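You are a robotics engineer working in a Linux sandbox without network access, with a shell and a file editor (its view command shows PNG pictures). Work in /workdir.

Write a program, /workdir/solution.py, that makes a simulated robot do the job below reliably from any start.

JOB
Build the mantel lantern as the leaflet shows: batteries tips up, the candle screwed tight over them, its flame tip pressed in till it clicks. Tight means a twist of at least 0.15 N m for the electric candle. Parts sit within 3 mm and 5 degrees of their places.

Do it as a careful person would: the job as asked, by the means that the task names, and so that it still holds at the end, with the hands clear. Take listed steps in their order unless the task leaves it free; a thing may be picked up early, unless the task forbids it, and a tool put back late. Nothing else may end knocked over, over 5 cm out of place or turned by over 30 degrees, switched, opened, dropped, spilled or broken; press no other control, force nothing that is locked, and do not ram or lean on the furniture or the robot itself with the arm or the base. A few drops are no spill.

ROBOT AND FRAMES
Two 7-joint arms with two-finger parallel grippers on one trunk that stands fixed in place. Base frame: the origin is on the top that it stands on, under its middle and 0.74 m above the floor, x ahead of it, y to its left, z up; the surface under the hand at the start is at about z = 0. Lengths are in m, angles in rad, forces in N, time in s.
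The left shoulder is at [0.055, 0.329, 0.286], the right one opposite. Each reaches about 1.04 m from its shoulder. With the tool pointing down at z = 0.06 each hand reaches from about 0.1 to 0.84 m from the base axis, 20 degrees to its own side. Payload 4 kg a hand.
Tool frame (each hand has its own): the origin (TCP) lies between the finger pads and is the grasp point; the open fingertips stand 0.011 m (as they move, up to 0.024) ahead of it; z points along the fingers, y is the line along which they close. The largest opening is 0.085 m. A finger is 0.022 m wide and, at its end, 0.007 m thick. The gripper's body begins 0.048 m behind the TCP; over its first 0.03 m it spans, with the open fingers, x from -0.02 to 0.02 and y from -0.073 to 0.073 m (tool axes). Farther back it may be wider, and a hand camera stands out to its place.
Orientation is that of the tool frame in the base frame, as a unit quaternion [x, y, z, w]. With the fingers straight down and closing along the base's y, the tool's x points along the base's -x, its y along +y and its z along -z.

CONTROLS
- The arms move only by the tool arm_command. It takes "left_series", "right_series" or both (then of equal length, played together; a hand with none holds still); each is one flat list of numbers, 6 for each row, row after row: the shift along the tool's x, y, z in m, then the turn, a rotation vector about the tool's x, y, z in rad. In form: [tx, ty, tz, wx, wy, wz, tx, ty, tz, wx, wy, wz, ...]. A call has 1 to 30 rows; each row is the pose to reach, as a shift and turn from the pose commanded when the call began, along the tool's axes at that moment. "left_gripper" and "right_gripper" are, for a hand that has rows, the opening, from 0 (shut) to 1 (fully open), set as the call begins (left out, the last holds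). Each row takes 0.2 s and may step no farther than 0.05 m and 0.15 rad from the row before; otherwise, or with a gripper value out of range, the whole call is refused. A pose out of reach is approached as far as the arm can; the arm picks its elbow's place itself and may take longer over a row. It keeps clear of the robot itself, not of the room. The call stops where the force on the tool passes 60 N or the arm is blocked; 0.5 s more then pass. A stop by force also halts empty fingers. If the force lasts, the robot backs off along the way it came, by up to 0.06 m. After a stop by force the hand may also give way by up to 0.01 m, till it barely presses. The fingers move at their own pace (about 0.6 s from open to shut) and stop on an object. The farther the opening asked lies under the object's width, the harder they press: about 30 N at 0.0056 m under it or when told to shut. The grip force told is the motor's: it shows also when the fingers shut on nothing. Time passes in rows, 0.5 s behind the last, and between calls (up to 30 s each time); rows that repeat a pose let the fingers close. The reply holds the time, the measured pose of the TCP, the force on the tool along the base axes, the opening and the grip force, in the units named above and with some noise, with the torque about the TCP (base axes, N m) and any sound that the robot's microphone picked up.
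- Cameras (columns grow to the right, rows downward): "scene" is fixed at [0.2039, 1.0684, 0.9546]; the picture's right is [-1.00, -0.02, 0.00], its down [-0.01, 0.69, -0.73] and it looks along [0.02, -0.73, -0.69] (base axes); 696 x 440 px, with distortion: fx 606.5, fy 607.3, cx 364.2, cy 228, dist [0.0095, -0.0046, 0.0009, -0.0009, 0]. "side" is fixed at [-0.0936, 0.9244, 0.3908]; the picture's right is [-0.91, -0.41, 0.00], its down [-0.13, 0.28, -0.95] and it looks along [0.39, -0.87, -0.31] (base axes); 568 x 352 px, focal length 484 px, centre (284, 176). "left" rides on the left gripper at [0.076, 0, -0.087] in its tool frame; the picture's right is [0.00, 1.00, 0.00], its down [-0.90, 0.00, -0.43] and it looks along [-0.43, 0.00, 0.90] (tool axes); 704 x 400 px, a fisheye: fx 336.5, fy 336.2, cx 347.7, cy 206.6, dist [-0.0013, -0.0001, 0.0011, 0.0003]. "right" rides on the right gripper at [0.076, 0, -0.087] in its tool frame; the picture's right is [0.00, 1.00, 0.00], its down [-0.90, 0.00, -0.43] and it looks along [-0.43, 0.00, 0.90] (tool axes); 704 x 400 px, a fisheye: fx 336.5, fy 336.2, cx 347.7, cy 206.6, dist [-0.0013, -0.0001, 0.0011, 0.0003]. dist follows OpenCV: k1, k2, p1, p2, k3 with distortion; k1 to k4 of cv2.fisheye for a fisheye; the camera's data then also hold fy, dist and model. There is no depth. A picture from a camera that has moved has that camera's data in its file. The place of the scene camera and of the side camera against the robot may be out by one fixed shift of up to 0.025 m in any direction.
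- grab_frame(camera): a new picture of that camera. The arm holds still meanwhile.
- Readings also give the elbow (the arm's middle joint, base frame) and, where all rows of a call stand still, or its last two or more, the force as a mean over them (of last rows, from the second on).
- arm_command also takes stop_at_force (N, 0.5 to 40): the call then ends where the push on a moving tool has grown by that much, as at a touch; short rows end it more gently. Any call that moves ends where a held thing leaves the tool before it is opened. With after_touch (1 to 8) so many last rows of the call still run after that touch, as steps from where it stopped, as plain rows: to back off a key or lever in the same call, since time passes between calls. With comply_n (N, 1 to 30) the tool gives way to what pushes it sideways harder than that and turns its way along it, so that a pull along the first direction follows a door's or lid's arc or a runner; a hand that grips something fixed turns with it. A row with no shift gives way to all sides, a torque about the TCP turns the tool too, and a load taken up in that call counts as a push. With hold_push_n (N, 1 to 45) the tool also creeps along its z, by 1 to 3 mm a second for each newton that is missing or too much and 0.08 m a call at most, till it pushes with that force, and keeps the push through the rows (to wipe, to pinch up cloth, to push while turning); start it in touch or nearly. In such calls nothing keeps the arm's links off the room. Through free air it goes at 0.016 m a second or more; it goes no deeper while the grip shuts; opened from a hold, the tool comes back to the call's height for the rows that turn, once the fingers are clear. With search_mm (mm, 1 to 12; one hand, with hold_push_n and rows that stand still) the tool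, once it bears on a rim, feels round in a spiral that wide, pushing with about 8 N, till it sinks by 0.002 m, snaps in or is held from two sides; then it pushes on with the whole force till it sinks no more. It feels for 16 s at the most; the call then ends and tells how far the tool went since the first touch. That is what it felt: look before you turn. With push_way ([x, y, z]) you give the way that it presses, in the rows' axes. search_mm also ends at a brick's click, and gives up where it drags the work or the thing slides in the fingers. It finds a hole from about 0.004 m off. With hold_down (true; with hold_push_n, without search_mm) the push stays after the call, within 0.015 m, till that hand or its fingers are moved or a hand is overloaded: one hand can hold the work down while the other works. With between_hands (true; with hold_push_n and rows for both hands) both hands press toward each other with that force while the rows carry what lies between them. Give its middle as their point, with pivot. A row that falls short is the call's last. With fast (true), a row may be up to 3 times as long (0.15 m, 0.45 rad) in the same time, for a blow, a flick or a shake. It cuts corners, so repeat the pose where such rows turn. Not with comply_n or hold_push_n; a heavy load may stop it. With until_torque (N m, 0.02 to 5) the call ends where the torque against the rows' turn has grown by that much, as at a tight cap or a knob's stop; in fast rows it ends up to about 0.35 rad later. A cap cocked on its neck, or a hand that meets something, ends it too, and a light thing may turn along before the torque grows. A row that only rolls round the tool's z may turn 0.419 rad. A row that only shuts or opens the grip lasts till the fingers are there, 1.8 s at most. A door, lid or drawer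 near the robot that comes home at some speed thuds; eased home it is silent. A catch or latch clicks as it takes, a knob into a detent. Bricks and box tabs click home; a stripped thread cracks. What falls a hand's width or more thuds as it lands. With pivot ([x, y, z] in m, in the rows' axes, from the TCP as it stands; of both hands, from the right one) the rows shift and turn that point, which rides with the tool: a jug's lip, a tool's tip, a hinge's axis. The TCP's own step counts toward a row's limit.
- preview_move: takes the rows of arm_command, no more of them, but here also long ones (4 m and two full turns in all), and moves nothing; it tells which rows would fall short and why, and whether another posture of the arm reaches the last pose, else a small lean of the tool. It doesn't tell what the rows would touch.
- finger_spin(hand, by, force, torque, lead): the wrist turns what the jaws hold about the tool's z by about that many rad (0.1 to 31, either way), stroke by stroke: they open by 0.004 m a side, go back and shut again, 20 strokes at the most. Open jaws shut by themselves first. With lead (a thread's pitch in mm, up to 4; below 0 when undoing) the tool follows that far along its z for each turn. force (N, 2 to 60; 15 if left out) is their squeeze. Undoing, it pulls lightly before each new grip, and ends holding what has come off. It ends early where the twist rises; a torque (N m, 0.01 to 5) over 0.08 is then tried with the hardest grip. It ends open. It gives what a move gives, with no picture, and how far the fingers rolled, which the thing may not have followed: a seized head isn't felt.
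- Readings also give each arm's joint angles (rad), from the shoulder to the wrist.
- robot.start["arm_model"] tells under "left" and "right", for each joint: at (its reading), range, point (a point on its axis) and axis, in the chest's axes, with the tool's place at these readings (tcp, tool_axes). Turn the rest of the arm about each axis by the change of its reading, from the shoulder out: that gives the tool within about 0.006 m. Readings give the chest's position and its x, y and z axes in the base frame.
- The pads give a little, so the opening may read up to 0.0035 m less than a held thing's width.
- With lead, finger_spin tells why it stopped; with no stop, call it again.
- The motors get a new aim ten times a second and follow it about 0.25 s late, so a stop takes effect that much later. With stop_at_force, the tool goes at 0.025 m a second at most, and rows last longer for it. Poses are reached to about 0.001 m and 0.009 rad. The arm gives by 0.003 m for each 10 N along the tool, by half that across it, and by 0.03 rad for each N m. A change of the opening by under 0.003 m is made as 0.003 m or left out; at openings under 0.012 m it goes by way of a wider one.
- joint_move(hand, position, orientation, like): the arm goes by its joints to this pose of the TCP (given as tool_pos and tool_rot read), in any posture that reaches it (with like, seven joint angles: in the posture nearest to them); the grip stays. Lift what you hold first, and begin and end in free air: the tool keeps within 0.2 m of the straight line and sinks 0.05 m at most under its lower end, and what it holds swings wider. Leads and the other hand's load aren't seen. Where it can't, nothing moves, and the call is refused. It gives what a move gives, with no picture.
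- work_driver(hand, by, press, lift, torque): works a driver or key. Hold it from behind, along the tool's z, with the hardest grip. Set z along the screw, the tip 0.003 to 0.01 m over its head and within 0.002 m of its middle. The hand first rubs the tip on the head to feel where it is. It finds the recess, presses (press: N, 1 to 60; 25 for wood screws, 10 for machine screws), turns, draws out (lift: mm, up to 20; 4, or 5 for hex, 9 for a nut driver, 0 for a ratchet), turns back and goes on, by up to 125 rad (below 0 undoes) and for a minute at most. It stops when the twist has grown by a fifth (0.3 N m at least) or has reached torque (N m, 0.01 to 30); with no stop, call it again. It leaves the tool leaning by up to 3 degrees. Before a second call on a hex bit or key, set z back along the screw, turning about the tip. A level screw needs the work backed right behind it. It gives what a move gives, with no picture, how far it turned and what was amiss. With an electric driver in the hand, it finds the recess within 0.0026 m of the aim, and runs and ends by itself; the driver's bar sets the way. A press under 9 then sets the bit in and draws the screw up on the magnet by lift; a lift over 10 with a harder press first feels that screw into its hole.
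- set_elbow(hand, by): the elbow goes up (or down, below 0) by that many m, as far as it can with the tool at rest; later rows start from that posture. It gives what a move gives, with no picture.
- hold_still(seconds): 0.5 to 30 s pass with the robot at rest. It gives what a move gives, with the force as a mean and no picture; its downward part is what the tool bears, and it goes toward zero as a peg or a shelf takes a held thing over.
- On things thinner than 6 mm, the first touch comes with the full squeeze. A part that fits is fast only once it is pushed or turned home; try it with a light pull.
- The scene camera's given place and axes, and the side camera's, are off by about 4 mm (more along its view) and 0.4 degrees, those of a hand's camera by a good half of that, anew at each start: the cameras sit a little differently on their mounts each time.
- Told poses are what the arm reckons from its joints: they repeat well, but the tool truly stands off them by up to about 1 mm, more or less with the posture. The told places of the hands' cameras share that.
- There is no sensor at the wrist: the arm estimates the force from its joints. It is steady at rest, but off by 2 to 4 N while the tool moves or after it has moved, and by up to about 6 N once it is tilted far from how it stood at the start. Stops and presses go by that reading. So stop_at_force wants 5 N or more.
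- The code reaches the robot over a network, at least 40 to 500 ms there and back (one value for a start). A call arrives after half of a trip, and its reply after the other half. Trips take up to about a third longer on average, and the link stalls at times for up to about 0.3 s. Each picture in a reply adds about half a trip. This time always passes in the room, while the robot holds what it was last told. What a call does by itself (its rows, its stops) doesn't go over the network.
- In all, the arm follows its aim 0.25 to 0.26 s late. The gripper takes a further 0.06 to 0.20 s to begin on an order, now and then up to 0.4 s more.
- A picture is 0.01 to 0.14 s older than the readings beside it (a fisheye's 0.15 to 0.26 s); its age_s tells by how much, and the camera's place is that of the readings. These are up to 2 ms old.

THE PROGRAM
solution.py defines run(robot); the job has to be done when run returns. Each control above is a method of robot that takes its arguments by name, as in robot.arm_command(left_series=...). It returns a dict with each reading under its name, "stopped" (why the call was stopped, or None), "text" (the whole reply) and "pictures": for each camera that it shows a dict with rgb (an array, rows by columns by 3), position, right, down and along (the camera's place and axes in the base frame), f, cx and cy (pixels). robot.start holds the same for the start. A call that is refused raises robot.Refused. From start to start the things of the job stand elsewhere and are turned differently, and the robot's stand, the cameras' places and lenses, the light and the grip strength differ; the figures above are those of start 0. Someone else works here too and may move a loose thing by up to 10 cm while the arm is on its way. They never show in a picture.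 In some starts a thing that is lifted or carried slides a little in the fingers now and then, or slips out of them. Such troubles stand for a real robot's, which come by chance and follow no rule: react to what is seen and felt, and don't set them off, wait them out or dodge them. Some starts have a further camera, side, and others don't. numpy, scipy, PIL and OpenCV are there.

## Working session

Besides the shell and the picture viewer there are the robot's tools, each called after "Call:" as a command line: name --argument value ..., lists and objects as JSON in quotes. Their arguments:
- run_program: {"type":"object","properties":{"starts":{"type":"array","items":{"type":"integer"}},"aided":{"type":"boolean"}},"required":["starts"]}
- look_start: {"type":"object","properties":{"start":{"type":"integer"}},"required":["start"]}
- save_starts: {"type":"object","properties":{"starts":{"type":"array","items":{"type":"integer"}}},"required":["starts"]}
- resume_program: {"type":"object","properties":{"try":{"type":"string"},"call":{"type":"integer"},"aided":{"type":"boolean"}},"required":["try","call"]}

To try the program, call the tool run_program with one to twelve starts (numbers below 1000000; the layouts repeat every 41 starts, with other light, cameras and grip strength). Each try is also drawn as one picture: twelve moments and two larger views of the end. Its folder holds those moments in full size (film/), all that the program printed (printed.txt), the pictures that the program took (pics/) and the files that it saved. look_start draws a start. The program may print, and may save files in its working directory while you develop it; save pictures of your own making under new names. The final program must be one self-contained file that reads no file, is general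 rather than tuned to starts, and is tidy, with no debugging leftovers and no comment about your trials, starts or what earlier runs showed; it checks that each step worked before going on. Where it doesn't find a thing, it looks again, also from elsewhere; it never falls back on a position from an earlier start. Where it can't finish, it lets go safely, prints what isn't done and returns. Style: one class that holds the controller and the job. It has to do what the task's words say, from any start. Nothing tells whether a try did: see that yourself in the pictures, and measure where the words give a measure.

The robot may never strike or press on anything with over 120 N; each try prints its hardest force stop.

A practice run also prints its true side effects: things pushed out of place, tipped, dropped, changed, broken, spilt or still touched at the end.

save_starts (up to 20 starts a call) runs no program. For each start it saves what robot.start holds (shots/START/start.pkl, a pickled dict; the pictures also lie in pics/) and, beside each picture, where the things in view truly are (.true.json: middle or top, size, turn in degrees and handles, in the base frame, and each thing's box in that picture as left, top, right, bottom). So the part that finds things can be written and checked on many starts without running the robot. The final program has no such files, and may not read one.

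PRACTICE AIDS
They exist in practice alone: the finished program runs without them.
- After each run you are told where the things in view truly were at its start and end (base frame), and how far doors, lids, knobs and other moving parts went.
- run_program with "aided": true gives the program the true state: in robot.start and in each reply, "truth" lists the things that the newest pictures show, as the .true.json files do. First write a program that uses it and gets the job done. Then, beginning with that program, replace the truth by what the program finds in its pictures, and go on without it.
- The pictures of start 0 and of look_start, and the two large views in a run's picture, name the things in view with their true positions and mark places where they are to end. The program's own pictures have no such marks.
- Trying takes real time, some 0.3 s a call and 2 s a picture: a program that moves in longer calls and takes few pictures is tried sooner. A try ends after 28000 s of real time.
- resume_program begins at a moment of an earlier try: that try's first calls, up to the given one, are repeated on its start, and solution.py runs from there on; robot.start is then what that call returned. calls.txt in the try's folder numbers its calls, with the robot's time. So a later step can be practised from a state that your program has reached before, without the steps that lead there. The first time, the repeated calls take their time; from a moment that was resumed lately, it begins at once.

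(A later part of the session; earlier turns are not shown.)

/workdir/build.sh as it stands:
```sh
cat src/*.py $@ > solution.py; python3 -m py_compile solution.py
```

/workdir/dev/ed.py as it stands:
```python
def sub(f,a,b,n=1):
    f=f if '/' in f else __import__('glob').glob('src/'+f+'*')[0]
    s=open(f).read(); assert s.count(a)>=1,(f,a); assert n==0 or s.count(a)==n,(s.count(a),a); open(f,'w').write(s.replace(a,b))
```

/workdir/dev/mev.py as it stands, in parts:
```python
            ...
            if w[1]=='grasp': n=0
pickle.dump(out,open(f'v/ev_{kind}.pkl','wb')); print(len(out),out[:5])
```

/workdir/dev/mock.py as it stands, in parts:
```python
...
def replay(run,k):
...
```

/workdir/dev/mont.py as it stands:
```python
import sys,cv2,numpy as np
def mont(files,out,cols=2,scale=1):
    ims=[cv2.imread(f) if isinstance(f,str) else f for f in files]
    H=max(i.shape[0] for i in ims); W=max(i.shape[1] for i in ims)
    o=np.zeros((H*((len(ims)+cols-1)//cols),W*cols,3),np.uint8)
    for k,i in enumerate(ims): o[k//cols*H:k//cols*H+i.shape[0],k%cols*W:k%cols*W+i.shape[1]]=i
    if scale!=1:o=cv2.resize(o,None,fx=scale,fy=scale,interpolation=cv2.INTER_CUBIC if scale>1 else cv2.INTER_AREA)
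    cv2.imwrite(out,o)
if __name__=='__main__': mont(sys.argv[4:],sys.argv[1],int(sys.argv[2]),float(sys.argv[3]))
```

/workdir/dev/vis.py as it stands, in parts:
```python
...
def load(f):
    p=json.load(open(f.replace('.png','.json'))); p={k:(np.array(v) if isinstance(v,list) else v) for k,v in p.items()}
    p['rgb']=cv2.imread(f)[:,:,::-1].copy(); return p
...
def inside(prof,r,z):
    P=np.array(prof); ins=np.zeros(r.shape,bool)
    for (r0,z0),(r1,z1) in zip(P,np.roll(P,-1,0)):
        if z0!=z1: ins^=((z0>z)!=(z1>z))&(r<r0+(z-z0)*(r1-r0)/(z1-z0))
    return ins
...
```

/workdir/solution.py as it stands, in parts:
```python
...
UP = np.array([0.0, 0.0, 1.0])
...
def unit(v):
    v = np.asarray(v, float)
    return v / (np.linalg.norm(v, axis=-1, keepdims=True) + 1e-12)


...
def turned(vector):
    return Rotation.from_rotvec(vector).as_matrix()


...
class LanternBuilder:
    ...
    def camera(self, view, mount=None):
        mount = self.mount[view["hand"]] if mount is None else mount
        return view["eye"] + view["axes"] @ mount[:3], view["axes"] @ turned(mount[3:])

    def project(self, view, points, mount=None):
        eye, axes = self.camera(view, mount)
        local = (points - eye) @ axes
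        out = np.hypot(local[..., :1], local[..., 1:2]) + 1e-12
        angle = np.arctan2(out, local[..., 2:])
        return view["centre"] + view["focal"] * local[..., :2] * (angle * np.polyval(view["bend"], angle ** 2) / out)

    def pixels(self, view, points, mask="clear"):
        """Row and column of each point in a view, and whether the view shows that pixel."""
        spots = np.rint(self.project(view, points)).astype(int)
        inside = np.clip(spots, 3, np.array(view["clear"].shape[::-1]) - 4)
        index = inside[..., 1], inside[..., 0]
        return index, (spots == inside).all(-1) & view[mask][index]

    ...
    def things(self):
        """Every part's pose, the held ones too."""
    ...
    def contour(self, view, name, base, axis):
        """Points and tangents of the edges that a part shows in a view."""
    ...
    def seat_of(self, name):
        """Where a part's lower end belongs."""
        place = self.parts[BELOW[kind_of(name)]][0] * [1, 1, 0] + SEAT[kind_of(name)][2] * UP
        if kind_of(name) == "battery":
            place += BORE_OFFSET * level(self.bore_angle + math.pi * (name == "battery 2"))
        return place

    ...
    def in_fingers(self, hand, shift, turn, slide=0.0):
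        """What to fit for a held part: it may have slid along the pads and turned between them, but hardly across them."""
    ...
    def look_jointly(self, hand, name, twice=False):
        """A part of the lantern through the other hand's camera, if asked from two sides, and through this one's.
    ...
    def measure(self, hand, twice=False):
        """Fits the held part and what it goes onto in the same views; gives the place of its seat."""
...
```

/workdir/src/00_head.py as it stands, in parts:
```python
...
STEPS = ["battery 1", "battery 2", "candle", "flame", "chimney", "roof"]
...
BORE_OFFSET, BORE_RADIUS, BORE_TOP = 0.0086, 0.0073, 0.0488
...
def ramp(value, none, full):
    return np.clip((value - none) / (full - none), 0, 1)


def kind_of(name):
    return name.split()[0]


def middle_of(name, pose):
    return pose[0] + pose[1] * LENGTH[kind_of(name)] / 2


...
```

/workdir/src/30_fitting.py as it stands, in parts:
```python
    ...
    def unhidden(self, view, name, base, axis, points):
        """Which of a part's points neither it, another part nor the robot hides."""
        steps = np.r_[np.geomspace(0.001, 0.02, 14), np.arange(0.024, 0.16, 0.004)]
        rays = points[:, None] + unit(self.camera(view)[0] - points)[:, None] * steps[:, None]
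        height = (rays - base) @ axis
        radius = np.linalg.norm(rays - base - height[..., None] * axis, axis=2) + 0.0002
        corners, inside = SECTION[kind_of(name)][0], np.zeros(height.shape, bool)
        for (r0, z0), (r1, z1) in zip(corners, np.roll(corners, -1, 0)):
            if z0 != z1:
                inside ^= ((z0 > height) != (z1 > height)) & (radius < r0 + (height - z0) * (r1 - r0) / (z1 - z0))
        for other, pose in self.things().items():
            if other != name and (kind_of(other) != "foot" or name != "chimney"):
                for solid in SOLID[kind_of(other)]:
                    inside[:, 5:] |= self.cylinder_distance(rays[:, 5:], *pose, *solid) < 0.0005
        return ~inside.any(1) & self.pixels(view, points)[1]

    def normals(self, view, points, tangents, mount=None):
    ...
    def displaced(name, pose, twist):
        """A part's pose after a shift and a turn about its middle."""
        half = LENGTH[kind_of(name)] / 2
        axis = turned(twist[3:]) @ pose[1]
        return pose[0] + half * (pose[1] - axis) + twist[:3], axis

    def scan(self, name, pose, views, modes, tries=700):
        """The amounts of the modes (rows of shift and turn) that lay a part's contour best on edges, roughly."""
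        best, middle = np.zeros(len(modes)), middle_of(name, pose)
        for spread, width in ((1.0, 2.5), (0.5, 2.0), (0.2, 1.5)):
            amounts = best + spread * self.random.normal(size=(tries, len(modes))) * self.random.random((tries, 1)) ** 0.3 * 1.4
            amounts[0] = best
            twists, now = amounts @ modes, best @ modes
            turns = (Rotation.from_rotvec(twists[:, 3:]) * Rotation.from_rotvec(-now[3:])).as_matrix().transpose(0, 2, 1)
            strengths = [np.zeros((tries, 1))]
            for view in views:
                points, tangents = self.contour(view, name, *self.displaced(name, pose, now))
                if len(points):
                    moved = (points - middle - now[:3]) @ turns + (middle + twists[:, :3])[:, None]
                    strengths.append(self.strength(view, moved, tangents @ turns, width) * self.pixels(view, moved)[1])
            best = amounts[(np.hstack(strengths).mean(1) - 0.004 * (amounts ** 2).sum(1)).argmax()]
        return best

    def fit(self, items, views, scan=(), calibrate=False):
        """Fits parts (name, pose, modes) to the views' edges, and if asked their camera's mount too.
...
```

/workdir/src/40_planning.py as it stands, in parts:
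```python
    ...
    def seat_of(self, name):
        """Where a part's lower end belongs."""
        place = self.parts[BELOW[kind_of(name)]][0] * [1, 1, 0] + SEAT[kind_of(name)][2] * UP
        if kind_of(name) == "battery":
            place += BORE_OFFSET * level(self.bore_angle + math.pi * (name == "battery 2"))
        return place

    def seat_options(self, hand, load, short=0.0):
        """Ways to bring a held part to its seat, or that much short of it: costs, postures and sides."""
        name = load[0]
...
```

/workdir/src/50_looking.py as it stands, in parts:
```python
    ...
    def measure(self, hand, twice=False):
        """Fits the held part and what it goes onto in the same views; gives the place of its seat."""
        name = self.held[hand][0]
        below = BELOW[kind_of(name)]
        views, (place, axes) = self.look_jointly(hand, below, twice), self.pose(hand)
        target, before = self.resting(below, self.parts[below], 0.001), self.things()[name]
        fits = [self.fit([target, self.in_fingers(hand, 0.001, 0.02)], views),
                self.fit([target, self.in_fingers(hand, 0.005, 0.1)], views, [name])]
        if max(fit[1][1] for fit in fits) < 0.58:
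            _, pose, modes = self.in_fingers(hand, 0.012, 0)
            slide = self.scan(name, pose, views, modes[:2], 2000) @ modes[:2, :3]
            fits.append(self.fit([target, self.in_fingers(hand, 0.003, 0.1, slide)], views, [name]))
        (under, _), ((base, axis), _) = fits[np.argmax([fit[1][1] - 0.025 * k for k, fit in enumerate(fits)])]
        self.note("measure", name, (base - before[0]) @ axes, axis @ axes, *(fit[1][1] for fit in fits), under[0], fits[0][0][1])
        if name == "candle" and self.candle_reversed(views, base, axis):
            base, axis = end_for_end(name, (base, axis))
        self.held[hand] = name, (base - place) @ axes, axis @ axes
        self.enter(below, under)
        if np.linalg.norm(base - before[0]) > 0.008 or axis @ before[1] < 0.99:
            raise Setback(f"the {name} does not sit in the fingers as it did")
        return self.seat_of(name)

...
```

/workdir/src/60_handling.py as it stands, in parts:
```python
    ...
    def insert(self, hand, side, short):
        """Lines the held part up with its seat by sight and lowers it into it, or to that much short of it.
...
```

```bash
cd /workdir && cat > dev/t11.py <<'E'
# measure robustness: python3 dev/t11.py kind filter  (filter: comma list of run substrings or 'all')
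from mock import *
import solution,copy
from solution import *
kind=sys.argv[1]; flt=sys.argv[2].split(','); maxn=int(sys.argv[3]) if len(sys.argv)>3 else 99; NP=int(sys.argv[4]) if len(sys.argv)>4 else 4
rng=np.random.default_rng(1); first={}; bad=tot=0
for run,ks,n in pickle.load(open(f'v/ev_{kind}.pkl','rb')):
    if n>maxn or flt!=['all'] and not any(run.endswith(f) for f in flt): continue
    V=[]
    for k in ks: b,v=replay(run,k); V.append(v)
    hand=V[-1]['hand']; b.note=lambda *a:None
    if not b.held[hand]: continue
    held,parts=b.held[hand],copy.deepcopy(b.parts)
    def go(h):
        b.held[hand]=h; b.parts=copy.deepcopy(parts); q=[dict(v,eye=v['eye'].copy()) for v in V]
        b.look=lambda hd:q.pop(0); b.post_watcher=lambda *a,**k:True
        try: b.measure(hand,len(V)>2)
        except Setback: pass
        return b.held[hand],b.things()[h[0]][0]-b.seat_of(h[0])
    r,off=go(held)
    if n==0: first=r
    s=f"{run} n{n} lean{np.degrees(np.arctan2(held[2][0],-held[2][2])):4.0f} d={(r[1]-held[1])*1000} vs first={(r[1]-first[1])*1000} off={off[:2]*1000}"
    es=[]
    for j in range(NP):
        d=rng.normal(size=3)*[1,0,1]; d*=rng.uniform(.002,.008)/np.linalg.norm(d); R=turned([0,rng.normal()*.06,0]); piv=np.array([0,0,.015])
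        p,_=go((held[0],piv+R@(r[1]-piv)+d,R@r[2])); es.append(np.linalg.norm(p[1]-r[1])*1000)
    bad+=sum(e>1 for e in es); tot+=len(es)
    with np.printoptions(precision=1): print(f"{run} n{n} lean{np.degrees(np.arctan2(held[2][0],-held[2][2])):4.0f} d={(r[1]-held[1])*1000} first={(r[1]-first[1])*1000} off={off[:2]*1000}",np.array(es),flush=True)
print('bad',bad,'of',tot)
E
time python3 dev/t11.py battery 025_start23,025_start28,024_start1,022_start1,022_start2,025_start29 3 2>/tmp/err | cut -c1-150; tail -2 /tmp/err
```

```text
022_start1 n0 lean  74 d=[-1.4 -0.2  0.7] first=[0. 0. 0.] off=[-2.   0.3] [0.3 0.3 0.2 0.2]
022_start1 n1 lean  74 d=[-0.5  0.1 -0.1] first=[-0.5  0.1 -0.1] off=[-0.3  0.6] [0.4 4.3 0.4 0.6]
022_start1 n2 lean  74 d=[0.1 0.1 0.7] first=[-0.4  0.2  0.6] off=[-0.7 -0.6] [7.2 0.1 0.1 4.8]
022_start1 n3 lean  73 d=[0.2 0.  0.7] first=[-0.2  0.2  1.4] off=[-0.2 -0.7] [ 4.2 17.   0.1  1. ]
022_start1 n0 lean  30 d=[-1.  -0.1 -0. ] first=[0. 0. 0.] off=[-0.7 -1.5] [1.4 1.5 1.5 1.6]
022_start1 n1 lean  29 d=[-0.4 -0.3  0.3] first=[-0.4 -0.3  0.3] off=[-0.1  0.4] [4.4 4.3 7.1 7.2]
022_start2 n0 lean -15 d=[ 1.  -0.   1.1] first=[0. 0. 0.] off=[1.1 1.1] [0.2 1.2 0.3 0.3]
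022_start2 n1 lean -16 d=[0.  0.1 0.4] first=[0.  0.1 0.4] off=[-0.4  0.4] [0.2 0.9 0.1 1.8]
022_start2 n0 lean  30 d=[-1.4  0.2  0.1] first=[0. 0. 0.] off=[ 1.9 -0.7] [0.3 0.2 0.3 1. ]
022_start2 n1 lean  31 d=[-0.8 -0.   0.6] first=[-0.8 -0.   0.6] off=[-0.1  0.8] [3.2 2.7 3.2 2.9]
024_start1 n0 lean  74 d=[-0.5 -0.1 -1. ] first=[0. 0. 0.] off=[ 1.7 -0.8] [1.9 0.9 2.  1.1]
024_start1 n1 lean  75 d=[-3.1  0.   1. ] first=[-3.1  0.   1. ] off=[-0.6  0.4] [10.2  0.7 12.6  2.2]
024_start1 n2 lean  75 d=[0.1 0.1 0.2] first=[-2.9  0.1  1.2] off=[-1.5  1.4] [1.  2.3 1.7 2.4]
024_start1 n0 lean  30 d=[-0.1 -0.1  0. ] first=[0. 0. 0.] off=[-0.3 -1.2] [2.7 0.9 0.8 0.8]
024_start1 n1 lean  29 d=[-0.7 -0.2  0.5] first=[-0.6 -0.2  0.5] off=[0.2 1.1] [7.  1.2 3.3 3.3]
025_start23 n0 lean  30 d=[ 0.2 -0.4 -0.5] first=[0. 0. 0.] off=[0.6 0.7] [1.5 1.5 1.8 1.1]
025_start23 n1 lean  30 d=[-1.8 -0.  -1. ] first=[-1.7  0.  -0.9] off=[-0.1  0.7] [6.2 0.9 5.  5.8]
025_start23 n2 lean  33 d=[-0.4 -0.1 -0.1] first=[-2. -0. -1.] off=[-0.5  0.4] [3.2 6.4 4.2 4.8]
025_start23 n3 lean  33 d=[-0.   0.   0.1] first=[-2.  -0.  -0.9] off=[-0.6 -1.3] [0.8 2.8 5.5 3.6]
025_start23 n0 lean  -0 d=[0.  0.2 0.4] first=[0. 0. 0.] off=[0.5 0.5] [0.2 0.2 1.  0.2]
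025_start23 n1 lean  -1 d=[-0.1 -0.1 -0.1] first=[-0.1 -0.1 -0.1] off=[-0.8  0.3] [1.8 1.7 1.6 1.8]
025_start28 n0 lean   0 d=[0.7 0.2 0.3] first=[0. 0. 0.] off=[-0.8 -0. ] [0.1 0.1 0.2 0.6]
025_start28 n1 lean  -1 d=[-0.3 -0.1  0.3] first=[-0.3 -0.1  0.4] off=[ 0.7 -0.2] [ 0.2 12.5  4.5  1.1]
025_start28 n0 lean  45 d=[-0.7  0.1 -0.3] first=[0. 0. 0.] off=[-0.2 -0.4] [0.2 0.8 0.2 0.2]
025_start28 n1 lean  46 d=[ 1.8 -0.3  6. ] first=[ 1.8 -0.3  6. ] off=[-2.2  5.9] [1.5 2.2 0.2 1.6]
025_start28 n2 lean  39 d=[-1.1  0.1  1.8] first=[ 0.3 -0.3  8.2] off=[0.8 0.6] [6.6 0.7 0.7 0.5]
025_start28 n3 lean  39 d=[-0.1 -0.2  0.4] first=[ 0.2 -0.5  8.6] off=[-1.2  0.6] [8.7 7.  7.  7. ]
025_start29 n0 lean   0 d=[-0.2 -0.1  0.7] first=[0. 0. 0.] off=[-0.7  0. ] [0.2 0.8 0.8 0.6]
025_start29 n1 lean  -0 d=[0.1 0.  0.5] first=[0.1 0.  0.5] off=[-0.1  0. ] [2.6 2.6 2.6 0.5]
025_start29 n0 lean  -0 d=[-0.1  0.3  0.6] first=[0. 0. 0.] off=[-0.4 -0.7] [0.3 0.8 0.9 0.6]
025_start29 n1 lean  -1 d=[-0.2 -0.3  0.5] first=[-0.2 -0.3  0.4] off=[0.1 0.6] [0.2 0.3 0.2 0.3]
bad 67 of 124
real	2m24.438s
user	2m26.548s
sys	0m0.535s
```

```bash
cd /workdir && cat > dev/zc.py <<'E'
# chroma zooms: python3 dev/zc.py size cols height span run:views
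from mock import *
from solution import *
from mont import mont
size,cols,height,span=int(sys.argv[1]),int(sys.argv[2]),float(sys.argv[3]),float(sys.argv[4]); ims=[]
for a in sys.argv[5:]:
  run,ks=a.split(':')
  for k in ks.split(','):
    b,v=replay(run,int(k)); f=b.parts['foot'][0]; P=f+height*UP; c=b.project(v,P); n=int(span/np.linalg.norm(v['eye']-P)*336); s=size/n
    I=v['image']; w=b.wood[v['hand']]
    ch=np.clip((I[...,2]*np.exp(-w[2]-.34)-I[...,0]*np.exp(-w[1]+.23))*1.5+100,0,255)
    for im in (I[...,::-1]*1.2,np.dstack([ch]*3)):
        im=cv2.resize(cv2.getRectSubPix(np.ascontiguousarray(np.clip(im,0,255).astype(np.uint8)),(n,n),tuple(map(float,c))),(size,size),interpolation=cv2.INTER_CUBIC)
        for name,p in b.things().items():
            if b.held['left'] and name==b.held['left'][0] or b.held['right'] and name==b.held['right'][0]:
                for q in b.project(v,b.contour(v,name,*p)[0]): cv2.circle(im,tuple(np.round((q-c)*s+size/2-.5).astype(int)),1,(0,255,0),-1)
        cv2.putText(im,run[-2:]+':'+k+v['hand'][0],(3,12),0,.4,(0,255,255)); ims.append(im)
mont(ims,'v/a.png',cols,1)
E
python3 - <<'E'
import pickle
print([e for e in pickle.load(open('/workdir/v/ev_battery.pkl','rb')) if e[0] in('025_start23','024_start1','025_start29') and e[2]<2])
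E
python3 dev/zc.py 240 6 0.07 0.075 025_start28:29,30,28 025_start23:19,21,22 024_start1:35,36,34 025_start29:21,22,20 2>/tmp/err; tail -2 /tmp/err
```

```text
[('024_start1', [24, 25], 0), ('024_start1', [26, 27], 1), ('024_start1', [35, 36], 0), ('024_start1', [37, 38], 1), ('025_start23', [19, 20], 0), ('025_start23', [21, 22], 1), ('025_start23', [60, 61], 0), ('025_start23', [62, 63], 1), ('025_start29', [19, 20], 0), ('025_start29', [21, 22], 1), ('025_start29', [27, 28], 0), ('025_start29', [29, 30], 1)]
```

View /workdir/v/a.png

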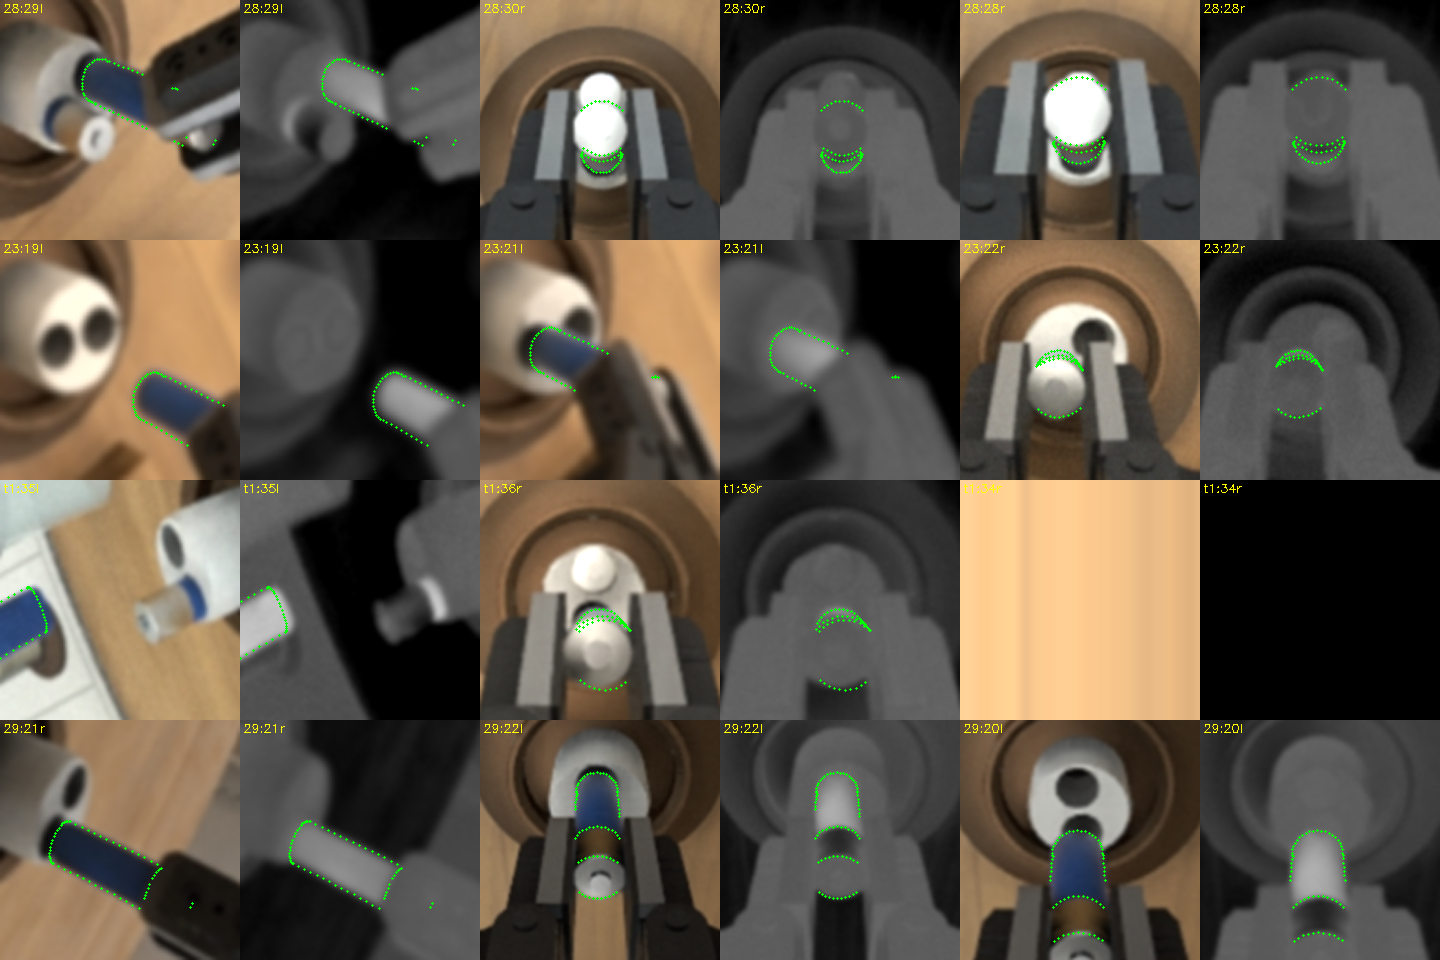

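```bash
cd /workdir && cat dev/ed.py && python3 - <<'E'
import sys; sys.path.insert(0,'dev')
from ed import sub
sub('20','''        view["light"] = tones[..., 0] - self.wood[hand][0]
''','''        view["light"] = tones[..., 0] - self.wood[hand][0]
        blue = view["image"] @ (np.array([-1, 0, 1]) * np.exp((WOOD_TONES - self.wood[hand])[[1, 0, 2]]))
        view["blue"] = np.dstack([100 + GAIN * np.maximum(blue, -CLIP).astype(np.float32)] * 3)
''')
sub('20','np.array([4.8, 0.23, -0.34])','WOOD_TONES')
sub('00','''# What each part looks like''','''WOOD_TONES = np.array([4.8, 0.23, -0.34])          # logs of its brightness, of red to green and of blue to green
GAIN, CLIP = 1.0, 10
# What each part looks like''')
sub('30','''    def normals(self''','''    def filtered(self, view, name):
        """A held battery is told by its blue alone, since the dark bores under it have edges just like its own."""
        return dict(view, image=view["blue"]) if kind_of(name) == "battery" and name not in self.parts else view

    def normals(self''')
sub('30','''        best, middle = np.zeros(len(modes)), middle_of(name, pose)
''','''        best, middle = np.zeros(len(modes)), middle_of(name, pose)
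        views = [self.filtered(view, name) for view in views]
''')
sub('30','''                base, axis = self.displaced(name, pose, amounts[of_parts[i]] @ modes)
''','''                view, (base, axis) = self.filtered(view, name), self.displaced(name, pose, amounts[of_parts[i]] @ modes)
''')
E
grep -n "name not in self.parts" src/30_fitting.py; sed -i 's/if kind_of(name) == "battery" and name not in self.parts else view/if kind_of(name) == "battery" and name in self.in_hands() else view/' src/30_fitting.py
python3 - <<'E'
import sys; sys.path.insert(0,'/workdir/dev')
from ed import sub
sub('10','''    def move(self''','''    def in_hands(self):
        return [load[0] for load in self.held.values() if load]

    def move(self''')
sub('50','''        held = [load[0] for load in self.held.values() if load]
''','')
sub('50','name not in held:','name not in self.in_hands():')
E
./build.sh; time python3 dev/t11.py battery 025_start23,025_start28,024_start1,022_start1,022_start2,025_start29 3 2>/tmp/err | cut -c1-150; tail -2 /tmp/err
```

```text
def sub(f,a,b,n=1):
    f=f if '/' in f else __import__('glob').glob('src/'+f+'*')[0]
    s=open(f).read(); assert s.count(a)>=1,(f,a); assert n==0 or s.count(a)==n,(s.count(a),a); open(f,'w').write(s.replace(a,b))
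50:        return dict(view, image=view["blue"]) if kind_of(name) == "battery" and name not in self.parts else view
022_start1 n0 lean  74 d=[-1.6 -0.2  1.1] first=[0. 0. 0.] off=[-2.  0.] [0.5 0.5 0.4 0.4]
022_start1 n1 lean  74 d=[-0.6  0.1  0.2] first=[-0.3  0.1 -0.2] off=[-0.2  0.2] [17.1  0.6  0.1  0.6]
022_start1 n2 lean  74 d=[-0.3 -0.1  0.7] first=[-0.6  0.1  0.3] off=[ 0.2 -0.6] [16.3  0.1  0.2 16.4]
022_start1 n3 lean  73 d=[-0.3 -0.4  0.7] first=[-0.5 -0.1  1. ] off=[ 1.4 -1. ] [ 0.2 16.3  0.1  0.2]
022_start1 n0 lean  30 d=[-1.4 -0.   0.9] first=[0. 0. 0.] off=[-0.5 -1.7] [0.4 0.4 0.4 0.6]
022_start1 n1 lean  29 d=[0.  0.  0.9] first=[ 0.4 -0.   0. ] off=[ 0.7 -0.6] [6.1 1.1 6.1 6.9]
022_start2 n0 lean -15 d=[ 0.5 -0.2  0.8] first=[0. 0. 0.] off=[0.5 1.6] [0.8 0.6 0.3 0.3]
022_start2 n1 lean -16 d=[ 0.6  0.2 -0.3] first=[ 1.2  0.5 -0.1] off=[0.7 0.4] [0.3 3.9 0.4 4.6]
022_start2 n0 lean  30 d=[-0.7  0.2 -0.6] first=[0. 0. 0.] off=[ 1.7 -0.6] [0.1 0.1 0.1 0.5]
022_start2 n1 lean  31 d=[-0.  -0.1 -0. ] first=[-0.7 -0.1  0.7] off=[-0.5  0.8] [0.  5.9 0.  0.1]
024_start1 n0 lean  74 d=[-0.5 -0.  -0.3] first=[0. 0. 0.] off=[ 1.4 -1.4] [ 7.9  2.  11.   5.7]
024_start1 n1 lean  75 d=[-2.9 -0.   1.6] first=[-2.9 -0.   0.9] off=[-0.5 -0.3] [10.9  0.   9.5  1.3]
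024_start1 n2 lean  75 d=[0.2 0.1 0.4] first=[-2.8  0.1  0.8] off=[-1.6  0.8] [0.8 0.1 0.1 0.1]
024_start1 n0 lean  30 d=[-0.5  0.1  0.5] first=[0. 0. 0.] off=[-0.2 -1.8] [2.4 0.2 0.2 1.2]
024_start1 n1 lean  29 d=[0.  0.1 0.9] first=[ 0.5 -0.1  0.4] off=[1.1 0.4] [7.2 0.3 0.4 0.3]
025_start23 n0 lean  30 d=[-0.6 -0.1 -1.2] first=[0. 0. 0.] off=[-0.6  1.3] [ 3.1  3.1 32.3  2.9]
025_start23 n1 lean  30 d=[-0.3  0.3  1.4] first=[0.6 0.  2.1] off=[ 0.2 -2. ] [6.6 0.3 6.8 6.4]
025_start23 n2 lean  33 d=[0.1 0.2 1.1] first=[-0.6 -0.   0.8] off=[-0.6 -1. ] [ 0.6 19.9  6.5  2.6]
025_start23 n3 lean  33 d=[0.2 0.3 1.1] first=[-0.9 -0.1  0.7] off=[-0.8 -2.3] [2.5 2.6 2.5 2. ]
025_start23 n0 lean  -0 d=[-0.5  0.  -0. ] first=[0. 0. 0.] off=[-0.1  0.5] [0.3 0.7 0.5 0.8]
025_start23 n1 lean  -1 d=[0.7 0.  0.6] first=[1.2 0.2 1. ] off=[-0.1  0.7] [1.2 1.2 1.  1.2]
025_start28 n0 lean   0 d=[ 0.7  0.2 -0.3] first=[0. 0. 0.] off=[-0.8 -0.1] [0.2 0.1 0.1 0.3]
025_start28 n1 lean  -1 d=[-1.  -0.   0.6] first=[-1.  -0.   1.3] off=[1.2 0.6] [ 2.3 15.4 15.4  0.2]
025_start28 n0 lean  45 d=[-0.8 -0.  -0.9] first=[0. 0. 0.] off=[-0.4 -1.3] [0.2 2.4 0.4 0.3]
025_start28 n1 lean  46 d=[-1.  -0.  -0.4] first=[-0.9  0.1  0.2] off=[ 0.2 -0.4] [ 1.6 33.1  0.5  2.3]
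025_start28 n2 lean  39 d=[-1.9  0.4 -0.6] first=[-0.5  0.2  6.5] off=[ 2.4 -1.8] [3.  5.8 3.3 5.8]
025_start28 n3 lean  39 d=[-15.4   0.1   9.3] first=[-15.   -0.   18.2] off=[ 0.9 -5.3] [0.2 6.5 0.2 9.4]
025_start29 n0 lean   0 d=[-0.7 -0.   0.5] first=[0. 0. 0.] off=[-1.1 -0.1] [0.2 0.5 1.2 0.6]
025_start29 n1 lean  -0 d=[-0.9  0.1  1.1] first=[-0.5  0.1  1.3] off=[-1.2 -0.2] [0.5 0.4 0.4 0.4]
025_start29 n0 lean  -0 d=[0.  0.3 0.5] first=[0. 0. 0.] off=[-0.3 -0.7] [0.3 0.8 0.2 0.5]
025_start29 n1 lean  -1 d=[ 1.  -0.2 -0.8] first=[ 0.9 -0.2 -0.6] off=[1.4 0.9] [1.3 1.3 1.2 1. ]
bad 57 of 124
real	3m43.928s
user	3m48.285s
sys	0m0.966s
```

```bash
cd /workdir && python3 - <<'E'
import sys; sys.path.insert(0,'dev')
from ed import sub
sub('20','''        blue = view["image"] @ (np.array([-1, 0, 1]) * np.exp((WOOD_TONES - self.wood[hand])[[1, 0, 2]]))
        view["blue"] = np.dstack([100 + GAIN * np.maximum(blue, -CLIP).astype(np.float32)] * 3)
''','''        view["blue"] = 2 * ramp((tones - self.wood[hand]) @ [0, -1, 1], 0.75, 1.15) - 1
''')
sub('20','WOOD_TONES','np.array([4.8, 0.23, -0.34])')
sub('00','''WOOD_TONES = np.array([4.8, 0.23, -0.34])          # logs of its brightness, of red to green and of blue to green
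GAIN, CLIP = 1.0, 10
''','')
sub('30','''    def filtered(self, view, name):
        """A held battery is told by its blue alone, since the dark bores under it have edges just like its own."""
        return dict(view, image=view["blue"]) if kind_of(name) == "battery" and name in self.in_hands() else view

''','')
sub('30','''        views = [self.filtered(view, name) for view in views]
''','')
sub('30','''                view, (base, axis) = self.filtered(view, name), self.displaced(name, pose, amounts[of_parts[i]] @ modes)
''','''                base, axis = self.displaced(name, pose, amounts[of_parts[i]] @ modes)
''')
E
./build.sh
python3 - <<'E'
s=open('/workdir/dev/zc.py').read()
s=s.replace("ch=np.clip((I[...,2]*np.exp(-w[2]-.34)-I[...,0]*np.exp(-w[1]+.23))*1.5+100,0,255)","ch=128+127*v['blue']*v['clear']")
open('/workdir/dev/zc.py','w').write(s)
E
python3 dev/zc.py 160 8 0.075 0.08 025_start28:29,30,21,22 025_start23:19,21,62,63 024_start1:24,25,26,27 025_start29:21,22,29,30 022_start2:21,22 025_start20:21,22 024_start18:21,22 024_start16:21,22 2>/tmp/err; tail -2 /tmp/err
```

```text
(no output)
```

View /workdir/v/a.png

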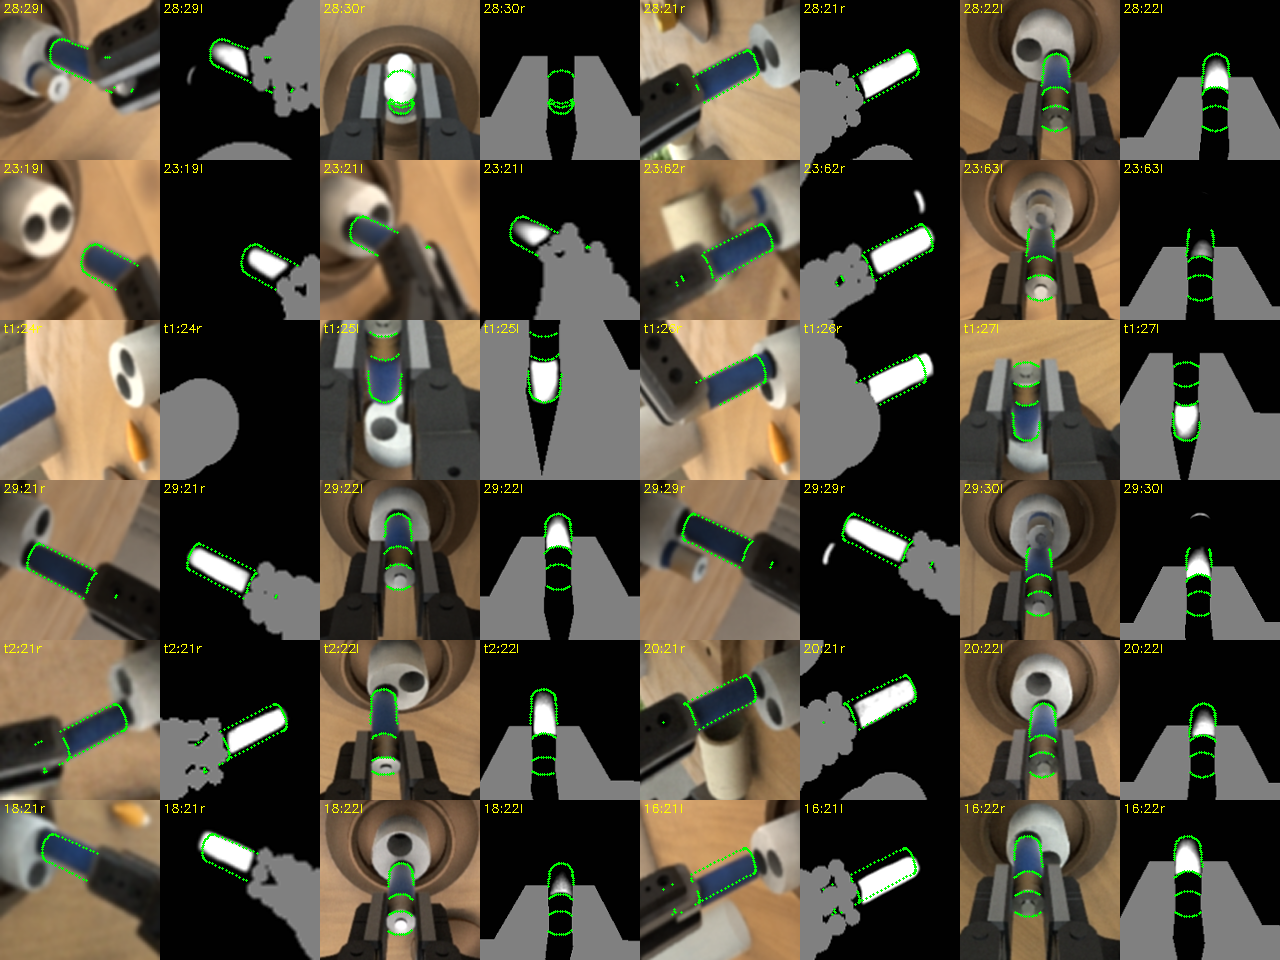

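```bash
cd /workdir && python3 - <<'E'
import sys; sys.path.insert(0,'dev')
from ed import sub
sub('20','0.75, 1.15) - 1','0.68, 0.92) - 1')
sub('30','''    def scan(self, name, pose, views, modes, tries=700):
        """The amounts of the modes (rows of shift and turn) that lay a part's contour best on edges, roughly."""
        best, middle = np.zeros(len(modes)), middle_of(name, pose)
        for spread, width in ((1.0, 2.5), (0.5, 2.0), (0.2, 1.5)):
            amounts = best + spread * self.random.normal(size=(tries, len(modes))) * self.random.random((tries, 1)) ** 0.3 * 1.4
            amounts[0] = best
            twists, now = amounts @ modes, best @ modes
''','''    def blue_cover(self, views, bases, axes):
        """For each pose of a battery: how much of its blue body the views show blue, less what they show otherwise."""
        aside, height = (a.reshape(-1, 1) for a in np.meshgrid(np.linspace(-0.92, 0.92, 9), np.linspace(0.0007, 0.0325, 22)))
        covers = []
        for view in views:
            side = unit(np.cross(axes, self.camera(view)[0] - bases))[:, None]
            front = np.sqrt(1 - aside ** 2) * np.cross(side, axes[:, None])
            index, shown = self.pixels(view, bases[:, None] + height * axes[:, None] + 0.0068 * (aside * side + front))
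            covers.append((view["blue"][index] * shown).mean(1))
        return np.mean(covers, axis=0)

    def scan_blue(self, name, pose, views, modes):
        """A battery's pose, moved by the modes, that covers the most blue."""
        best = np.zeros(len(modes))
        for spread in (1.5, 0.6, 0.25, 0.1):
            amounts = best + spread * self.random.normal(size=(600, len(modes)))
            amounts[0] = best
            bases, axes = self.displaced(name, pose, amounts @ modes)
            best = amounts[(self.blue_cover(views, bases, axes) - 0.004 * (amounts ** 2).sum(1)).argmax()]
        return self.displaced(name, pose, best @ modes)

    def scan(self, name, pose, views, modes, tries=700):
        """The amounts of the modes (rows of shift and turn) that lay a part's contour best on edges, roughly."""
        best, middle = np.zeros(len(modes)), middle_of(name, pose)
        for spread, width in ((1.0, 2.5), (0.5, 2.0), (0.2, 1.5)):
            amounts = best + spread * self.random.normal(size=(tries, len(modes))) * self.random.random((tries, 1)) ** 0.3 * 1.4
            amounts[0] = best
            twists, now = amounts @ modes, best @ modes
''')
sub('30','''        axis = turned(twist[3:]) @ pose[1]
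        return pose[0] + half * (pose[1] - axis) + twist[:3], axis''','''        axis = turned(twist[..., 3:]) @ pose[1]
        return pose[0] + half * (pose[1] - axis) + twist[..., :3], axis''')
E
./build.sh
cat > dev/t12.py <<'E'
# blue scan vs belief
from mock import *
import solution,copy
from solution import *
flt=sys.argv[1].split(','); maxn=int(sys.argv[2]); rng=np.random.default_rng(1)
for run,ks,n in pickle.load(open(f'v/ev_battery.pkl','rb')):
    if n>maxn or flt!=['all'] and not any(run.endswith(f) for f in flt): continue
    V=[]
    for k in ks: b,v=replay(run,k); V.append(v)
    hand=V[-1]['hand']; b.note=lambda *a:None
    if not b.held[hand]: continue
    held=b.held[hand]; q=list(V); b.look=lambda hd:q.pop(0); b.post_watcher=lambda *a,**k:True
    V=b.look_jointly(hand,'foot',len(V)>2); name=held[0]; place,axes=b.pose(hand)
    _,pose,modes=b.in_fingers(hand,.006,.1); p=b.scan_blue(name,pose,V[:-1],modes[:3])
    c=b.blue_cover(V[:-1],np.array([pose[0],p[0]]),np.array([pose[1],p[1]])); es=[]
    for j in range(3):
        d=rng.normal(size=3)*[1,0,1]; d*=rng.uniform(.002,.01)/np.linalg.norm(d); R=turned([0,rng.normal()*.06,0]); piv=np.array([0,0,.015])
        b.held[hand]=(name,piv+R@(held[1]-piv)+d,R@held[2]); _,po,mo=b.in_fingers(hand,.006,.1); es.append(np.linalg.norm(b.scan_blue(name,po,V[:-1],mo[:3])[0]-p[0])*1000)
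    b.held[hand]=held
    with np.printoptions(precision=1): print(f"{run} n{n} lean{np.degrees(np.arctan2(held[2][0],-held[2][2])):4.0f} d={(p[0]-pose[0])*1000} turn={np.degrees(np.cross(pose[1],p[1])@axes[:,1]):.1f} cover {c[0]:.2f} {c[1]:.2f}",np.array(es),flush=True)
E
time python3 dev/t12.py 025_start23,025_start28,024_start1,022_start1,022_start2,025_start29,023_start0 3 2>/tmp/err | cut -c1-150; tail -2 /tmp/err
```

```text
022_start1 n0 lean  74 d=[ 0.4  0.7 -1.1] turn=-4.1 cover 0.70 0.79 [0.1 0.1 2.2]
022_start1 n1 lean  74 d=[ 0.4  0.7 -2. ] turn=-0.0 cover 0.62 0.76 [1.8 0.6 1.4]
022_start1 n2 lean  74 d=[ 0.   0.1 -1.5] turn=0.7 cover 0.68 0.76 [1.2 1.3 0.1]
022_start1 n3 lean  73 d=[ 0.   0.  -1.5] turn=0.2 cover 0.76 0.77 [2.2 1.8 0.8]
022_start1 n0 lean  30 d=[-1.3 -0.  -2.7] turn=1.1 cover 0.60 0.87 [0.  0.1 0.2]
022_start1 n1 lean  29 d=[-1.1  0.  -3.5] turn=-1.1 cover 0.47 0.71 [0.6 0.6 0. ]
022_start2 n0 lean -15 d=[ 1.8  0.8 -0.6] turn=9.6 cover 0.45 0.55 [0.6 0.  0.2]
022_start2 n1 lean -16 d=[-0.8 -0.3 -2.1] turn=-2.5 cover 0.40 0.48 [0.1 2.1 2.1]
022_start2 n0 lean  30 d=[ 1.  -0.8  0.1] turn=-1.1 cover 0.43 0.48 [3.2 3.5 2.9]
022_start2 n1 lean  31 d=[-0.5  0.4 -0.7] turn=2.6 cover 0.52 0.54 [1.  1.  0.5]
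023_start0 n0 lean   0 d=[-0.   0.  -0.6] turn=-0.3 cover 0.49 0.54 [1.8 2.3 1.8]
023_start0 n1 lean  -1 d=[ 0.  -0.2 -1.7] turn=5.6 cover 0.42 0.50 [1.7 2.4 1.7]
023_start0 n0 lean -15 d=[ 1.  -2.  -6.1] turn=7.8 cover 0.23 0.46 [1.4 1.3 0.2]
023_start0 n1 lean -16 d=[ 0.1 -0.3 -1.3] turn=-0.4 cover 0.32 0.46 [2.4 1.8 1.9]
024_start1 n0 lean  74 d=[0. 0. 0.] turn=0.0 cover 0.00 0.00 [6.9 3.8 5.2]
024_start1 n1 lean  75 d=[ 0.5  0.8 -5. ] turn=-0.1 cover 0.48 0.74 [0.2 0.2 1.8]
024_start1 n2 lean  75 d=[ 1.1  2.  -0.6] turn=-4.1 cover 0.46 0.54 [2.1 1.7 1.6]
024_start1 n0 lean  30 d=[-0.5 -0.1 -1.6] turn=-0.5 cover 0.78 0.89 [0.2 0.1 0.2]
024_start1 n1 lean  29 d=[-1.3 -0.2 -3.3] turn=-2.3 cover 0.54 0.73 [0.7 0.6 0.6]
025_start23 n0 lean  30 d=[-0.3  0.7  2.5] turn=-0.4 cover 0.09 0.22 [1.2 1.3 1.2]
025_start23 n1 lean  30 d=[ 0.3 -0.6  1.2] turn=3.3 cover 0.19 0.25 [0.8 0.4 0.1]
025_start23 n2 lean  33 d=[ 1.8 -3.7  1. ] turn=9.9 cover 0.17 0.27 [1.8 2.2 1.8]
025_start23 n3 lean  33 d=[ 1. -2. -1.] turn=0.0 cover 0.23 0.32 [1.7 0.4 1.5]
025_start23 n0 lean  -0 d=[ 0.2  0.5 -0.8] turn=1.0 cover 0.57 0.64 [1.9 0.1 1.6]
025_start23 n1 lean  -1 d=[ 0.2  0.5 -2.4] turn=-0.2 cover 0.49 0.64 [0.4 1.1 1.4]
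025_start28 n0 lean   0 d=[0.2 0.2 0.6] turn=-4.4 cover 0.00 0.06 [1.  0.2 1. ]
025_start28 n1 lean  -1 d=[ 0.4  0.3 -0.8] turn=0.2 cover 0.49 0.61 [0.1 0.1 1.6]
025_start28 n0 lean  45 d=[ 0.3 -1.3  1.8] turn=0.5 cover 0.33 0.40 [1.4 1.4 1.4]
025_start28 n1 lean  46 d=[ 0.5 -2.   0.8] turn=-1.8 cover 0.29 0.33 [0.7 0.3 1.3]
025_start28 n2 lean  39 d=[ 1.4 -5.6  4.2] turn=-6.1 cover -0.08 0.28 [0.1 0.7 1.6]
025_start28 n3 lean  39 d=[ 1.9 -7.4  5.9] turn=-8.0 cover -0.01 0.38 [0.7 0.3 1.2]
025_start29 n0 lean   0 d=[ 0.4  0.  -0.7] turn=-0.2 cover 0.54 0.60 [1.7 1.3 1.4]
025_start29 n1 lean  -0 d=[ 1.2  0.  -1.4] turn=-1.1 cover 0.41 0.48 [2.9 0.9 3.7]
025_start29 n0 lean  -0 d=[-1.1 -0.2 -0.7] turn=-0.0 cover 0.58 0.69 [0.6 1.6 0.2]
025_start29 n1 lean  -1 d=[-1.7 -0.2 -1.3] turn=-0.2 cover 0.44 0.49 [0.5 1.5 3.1]
real	0m29.916s
user	0m30.290s
sys	0m0.311s
```

```bash
cd /workdir && python3 - <<'E'
import sys; sys.path.insert(0,'dev')
from ed import sub
sub('50','''        if max(fit[1][1] for fit in fits) < 0.58:
''','''        if kind_of(name) == "battery":
            _, pose, modes = self.in_fingers(hand, 0.006, 0.05)
            slide = self.scan_blue(name, pose, views[:-1], modes[:2]) @ modes[:2, :3]
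            fits.append(self.fit([target, self.in_fingers(hand, 0.002, 0.08, slide)], views, [name]))
        elif max(fit[1][1] for fit in fits) < 0.58:
''')
sub('50','''        (under, _), ((base, axis), _) = fits[np.argmax([fit[1][1] - 0.025 * k for k, fit in enumerate(fits)])]
''','''        merits = np.array([fit[1][1] for fit in fits]) - [0, 0.025, 0.05][:len(fits)]
        if kind_of(name) == "battery":
            merits += LAM * self.blue_cover(views[:-1], *np.swapaxes([fit[1][0] for fit in fits], 0, 1))
        (under, _), ((base, axis), _) = fits[merits.argmax()]
''')
sub('00','''# What each part looks like''','''import os
LAM, RIM = float(os.environ.get("LAM", 0.3)), float(os.environ.get("RIM", 0.0015))
# What each part looks like''')
sub('30','''        """A battery's pose, moved by the modes, that covers the most blue."""''','''        """The amounts of the modes that lay a battery on the most blue, roughly."""''')
sub('30','''        return self.displaced(name, pose, best @ modes)
''','''        return best
''')
sub('30','''        return ~inside.any(1) & self.pixels(view, points)[1]
''','''        shown = ~inside.any(1) & self.pixels(view, points)[1]
        if kind_of(name) == "battery" and name in self.in_hands():       # a bore's rim would pass for its edge
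            away = points - self.camera(view)[0]
            behind = points + away * (BORE_TOP - points[:, 2:]) / away[:, 2:]
            for battery in STEPS[:2]:
                shown &= np.abs(np.linalg.norm((behind - self.seat_of(battery))[:, :2], axis=1) - BORE_RADIUS) > RIM
        return shown
''')
s=open('dev/t11.py').read()
s=s.replace("bad+=sum(e>1 for e in es)","bad+=np.array([sum(e>1 for e in es),sum(e>2.5 for e in es)])").replace("    s=f\"{run}","    #s=f\"{run}")
open('dev/t11.py','w').write(s)
E
./build.sh; R=025_start23,025_start28,024_start1,022_start1,022_start2,025_start29
(OMP_NUM_THREADS=1 RIM=-1 python3 dev/t11.py battery $R 3 > v/o1.txt 2>/tmp/err1 &  OMP_NUM_THREADS=1 python3 dev/t11.py battery $R 3 > v/o2.txt 2>/tmp/err; wait); paste <(cut -c1-150 v/o1.txt | sed 's/first=\[[^]]*\]//; s/off=\[[^]]*\]//; s/_start/_/') <(sed 's/.*lean *[-0-9]* //; s/first=\[[^]]*\]//' v/o2.txt) | column -t -s$'\t' | cut -c1-170; tail -2 /tmp/err
```

```text
bash: column: command not found
```

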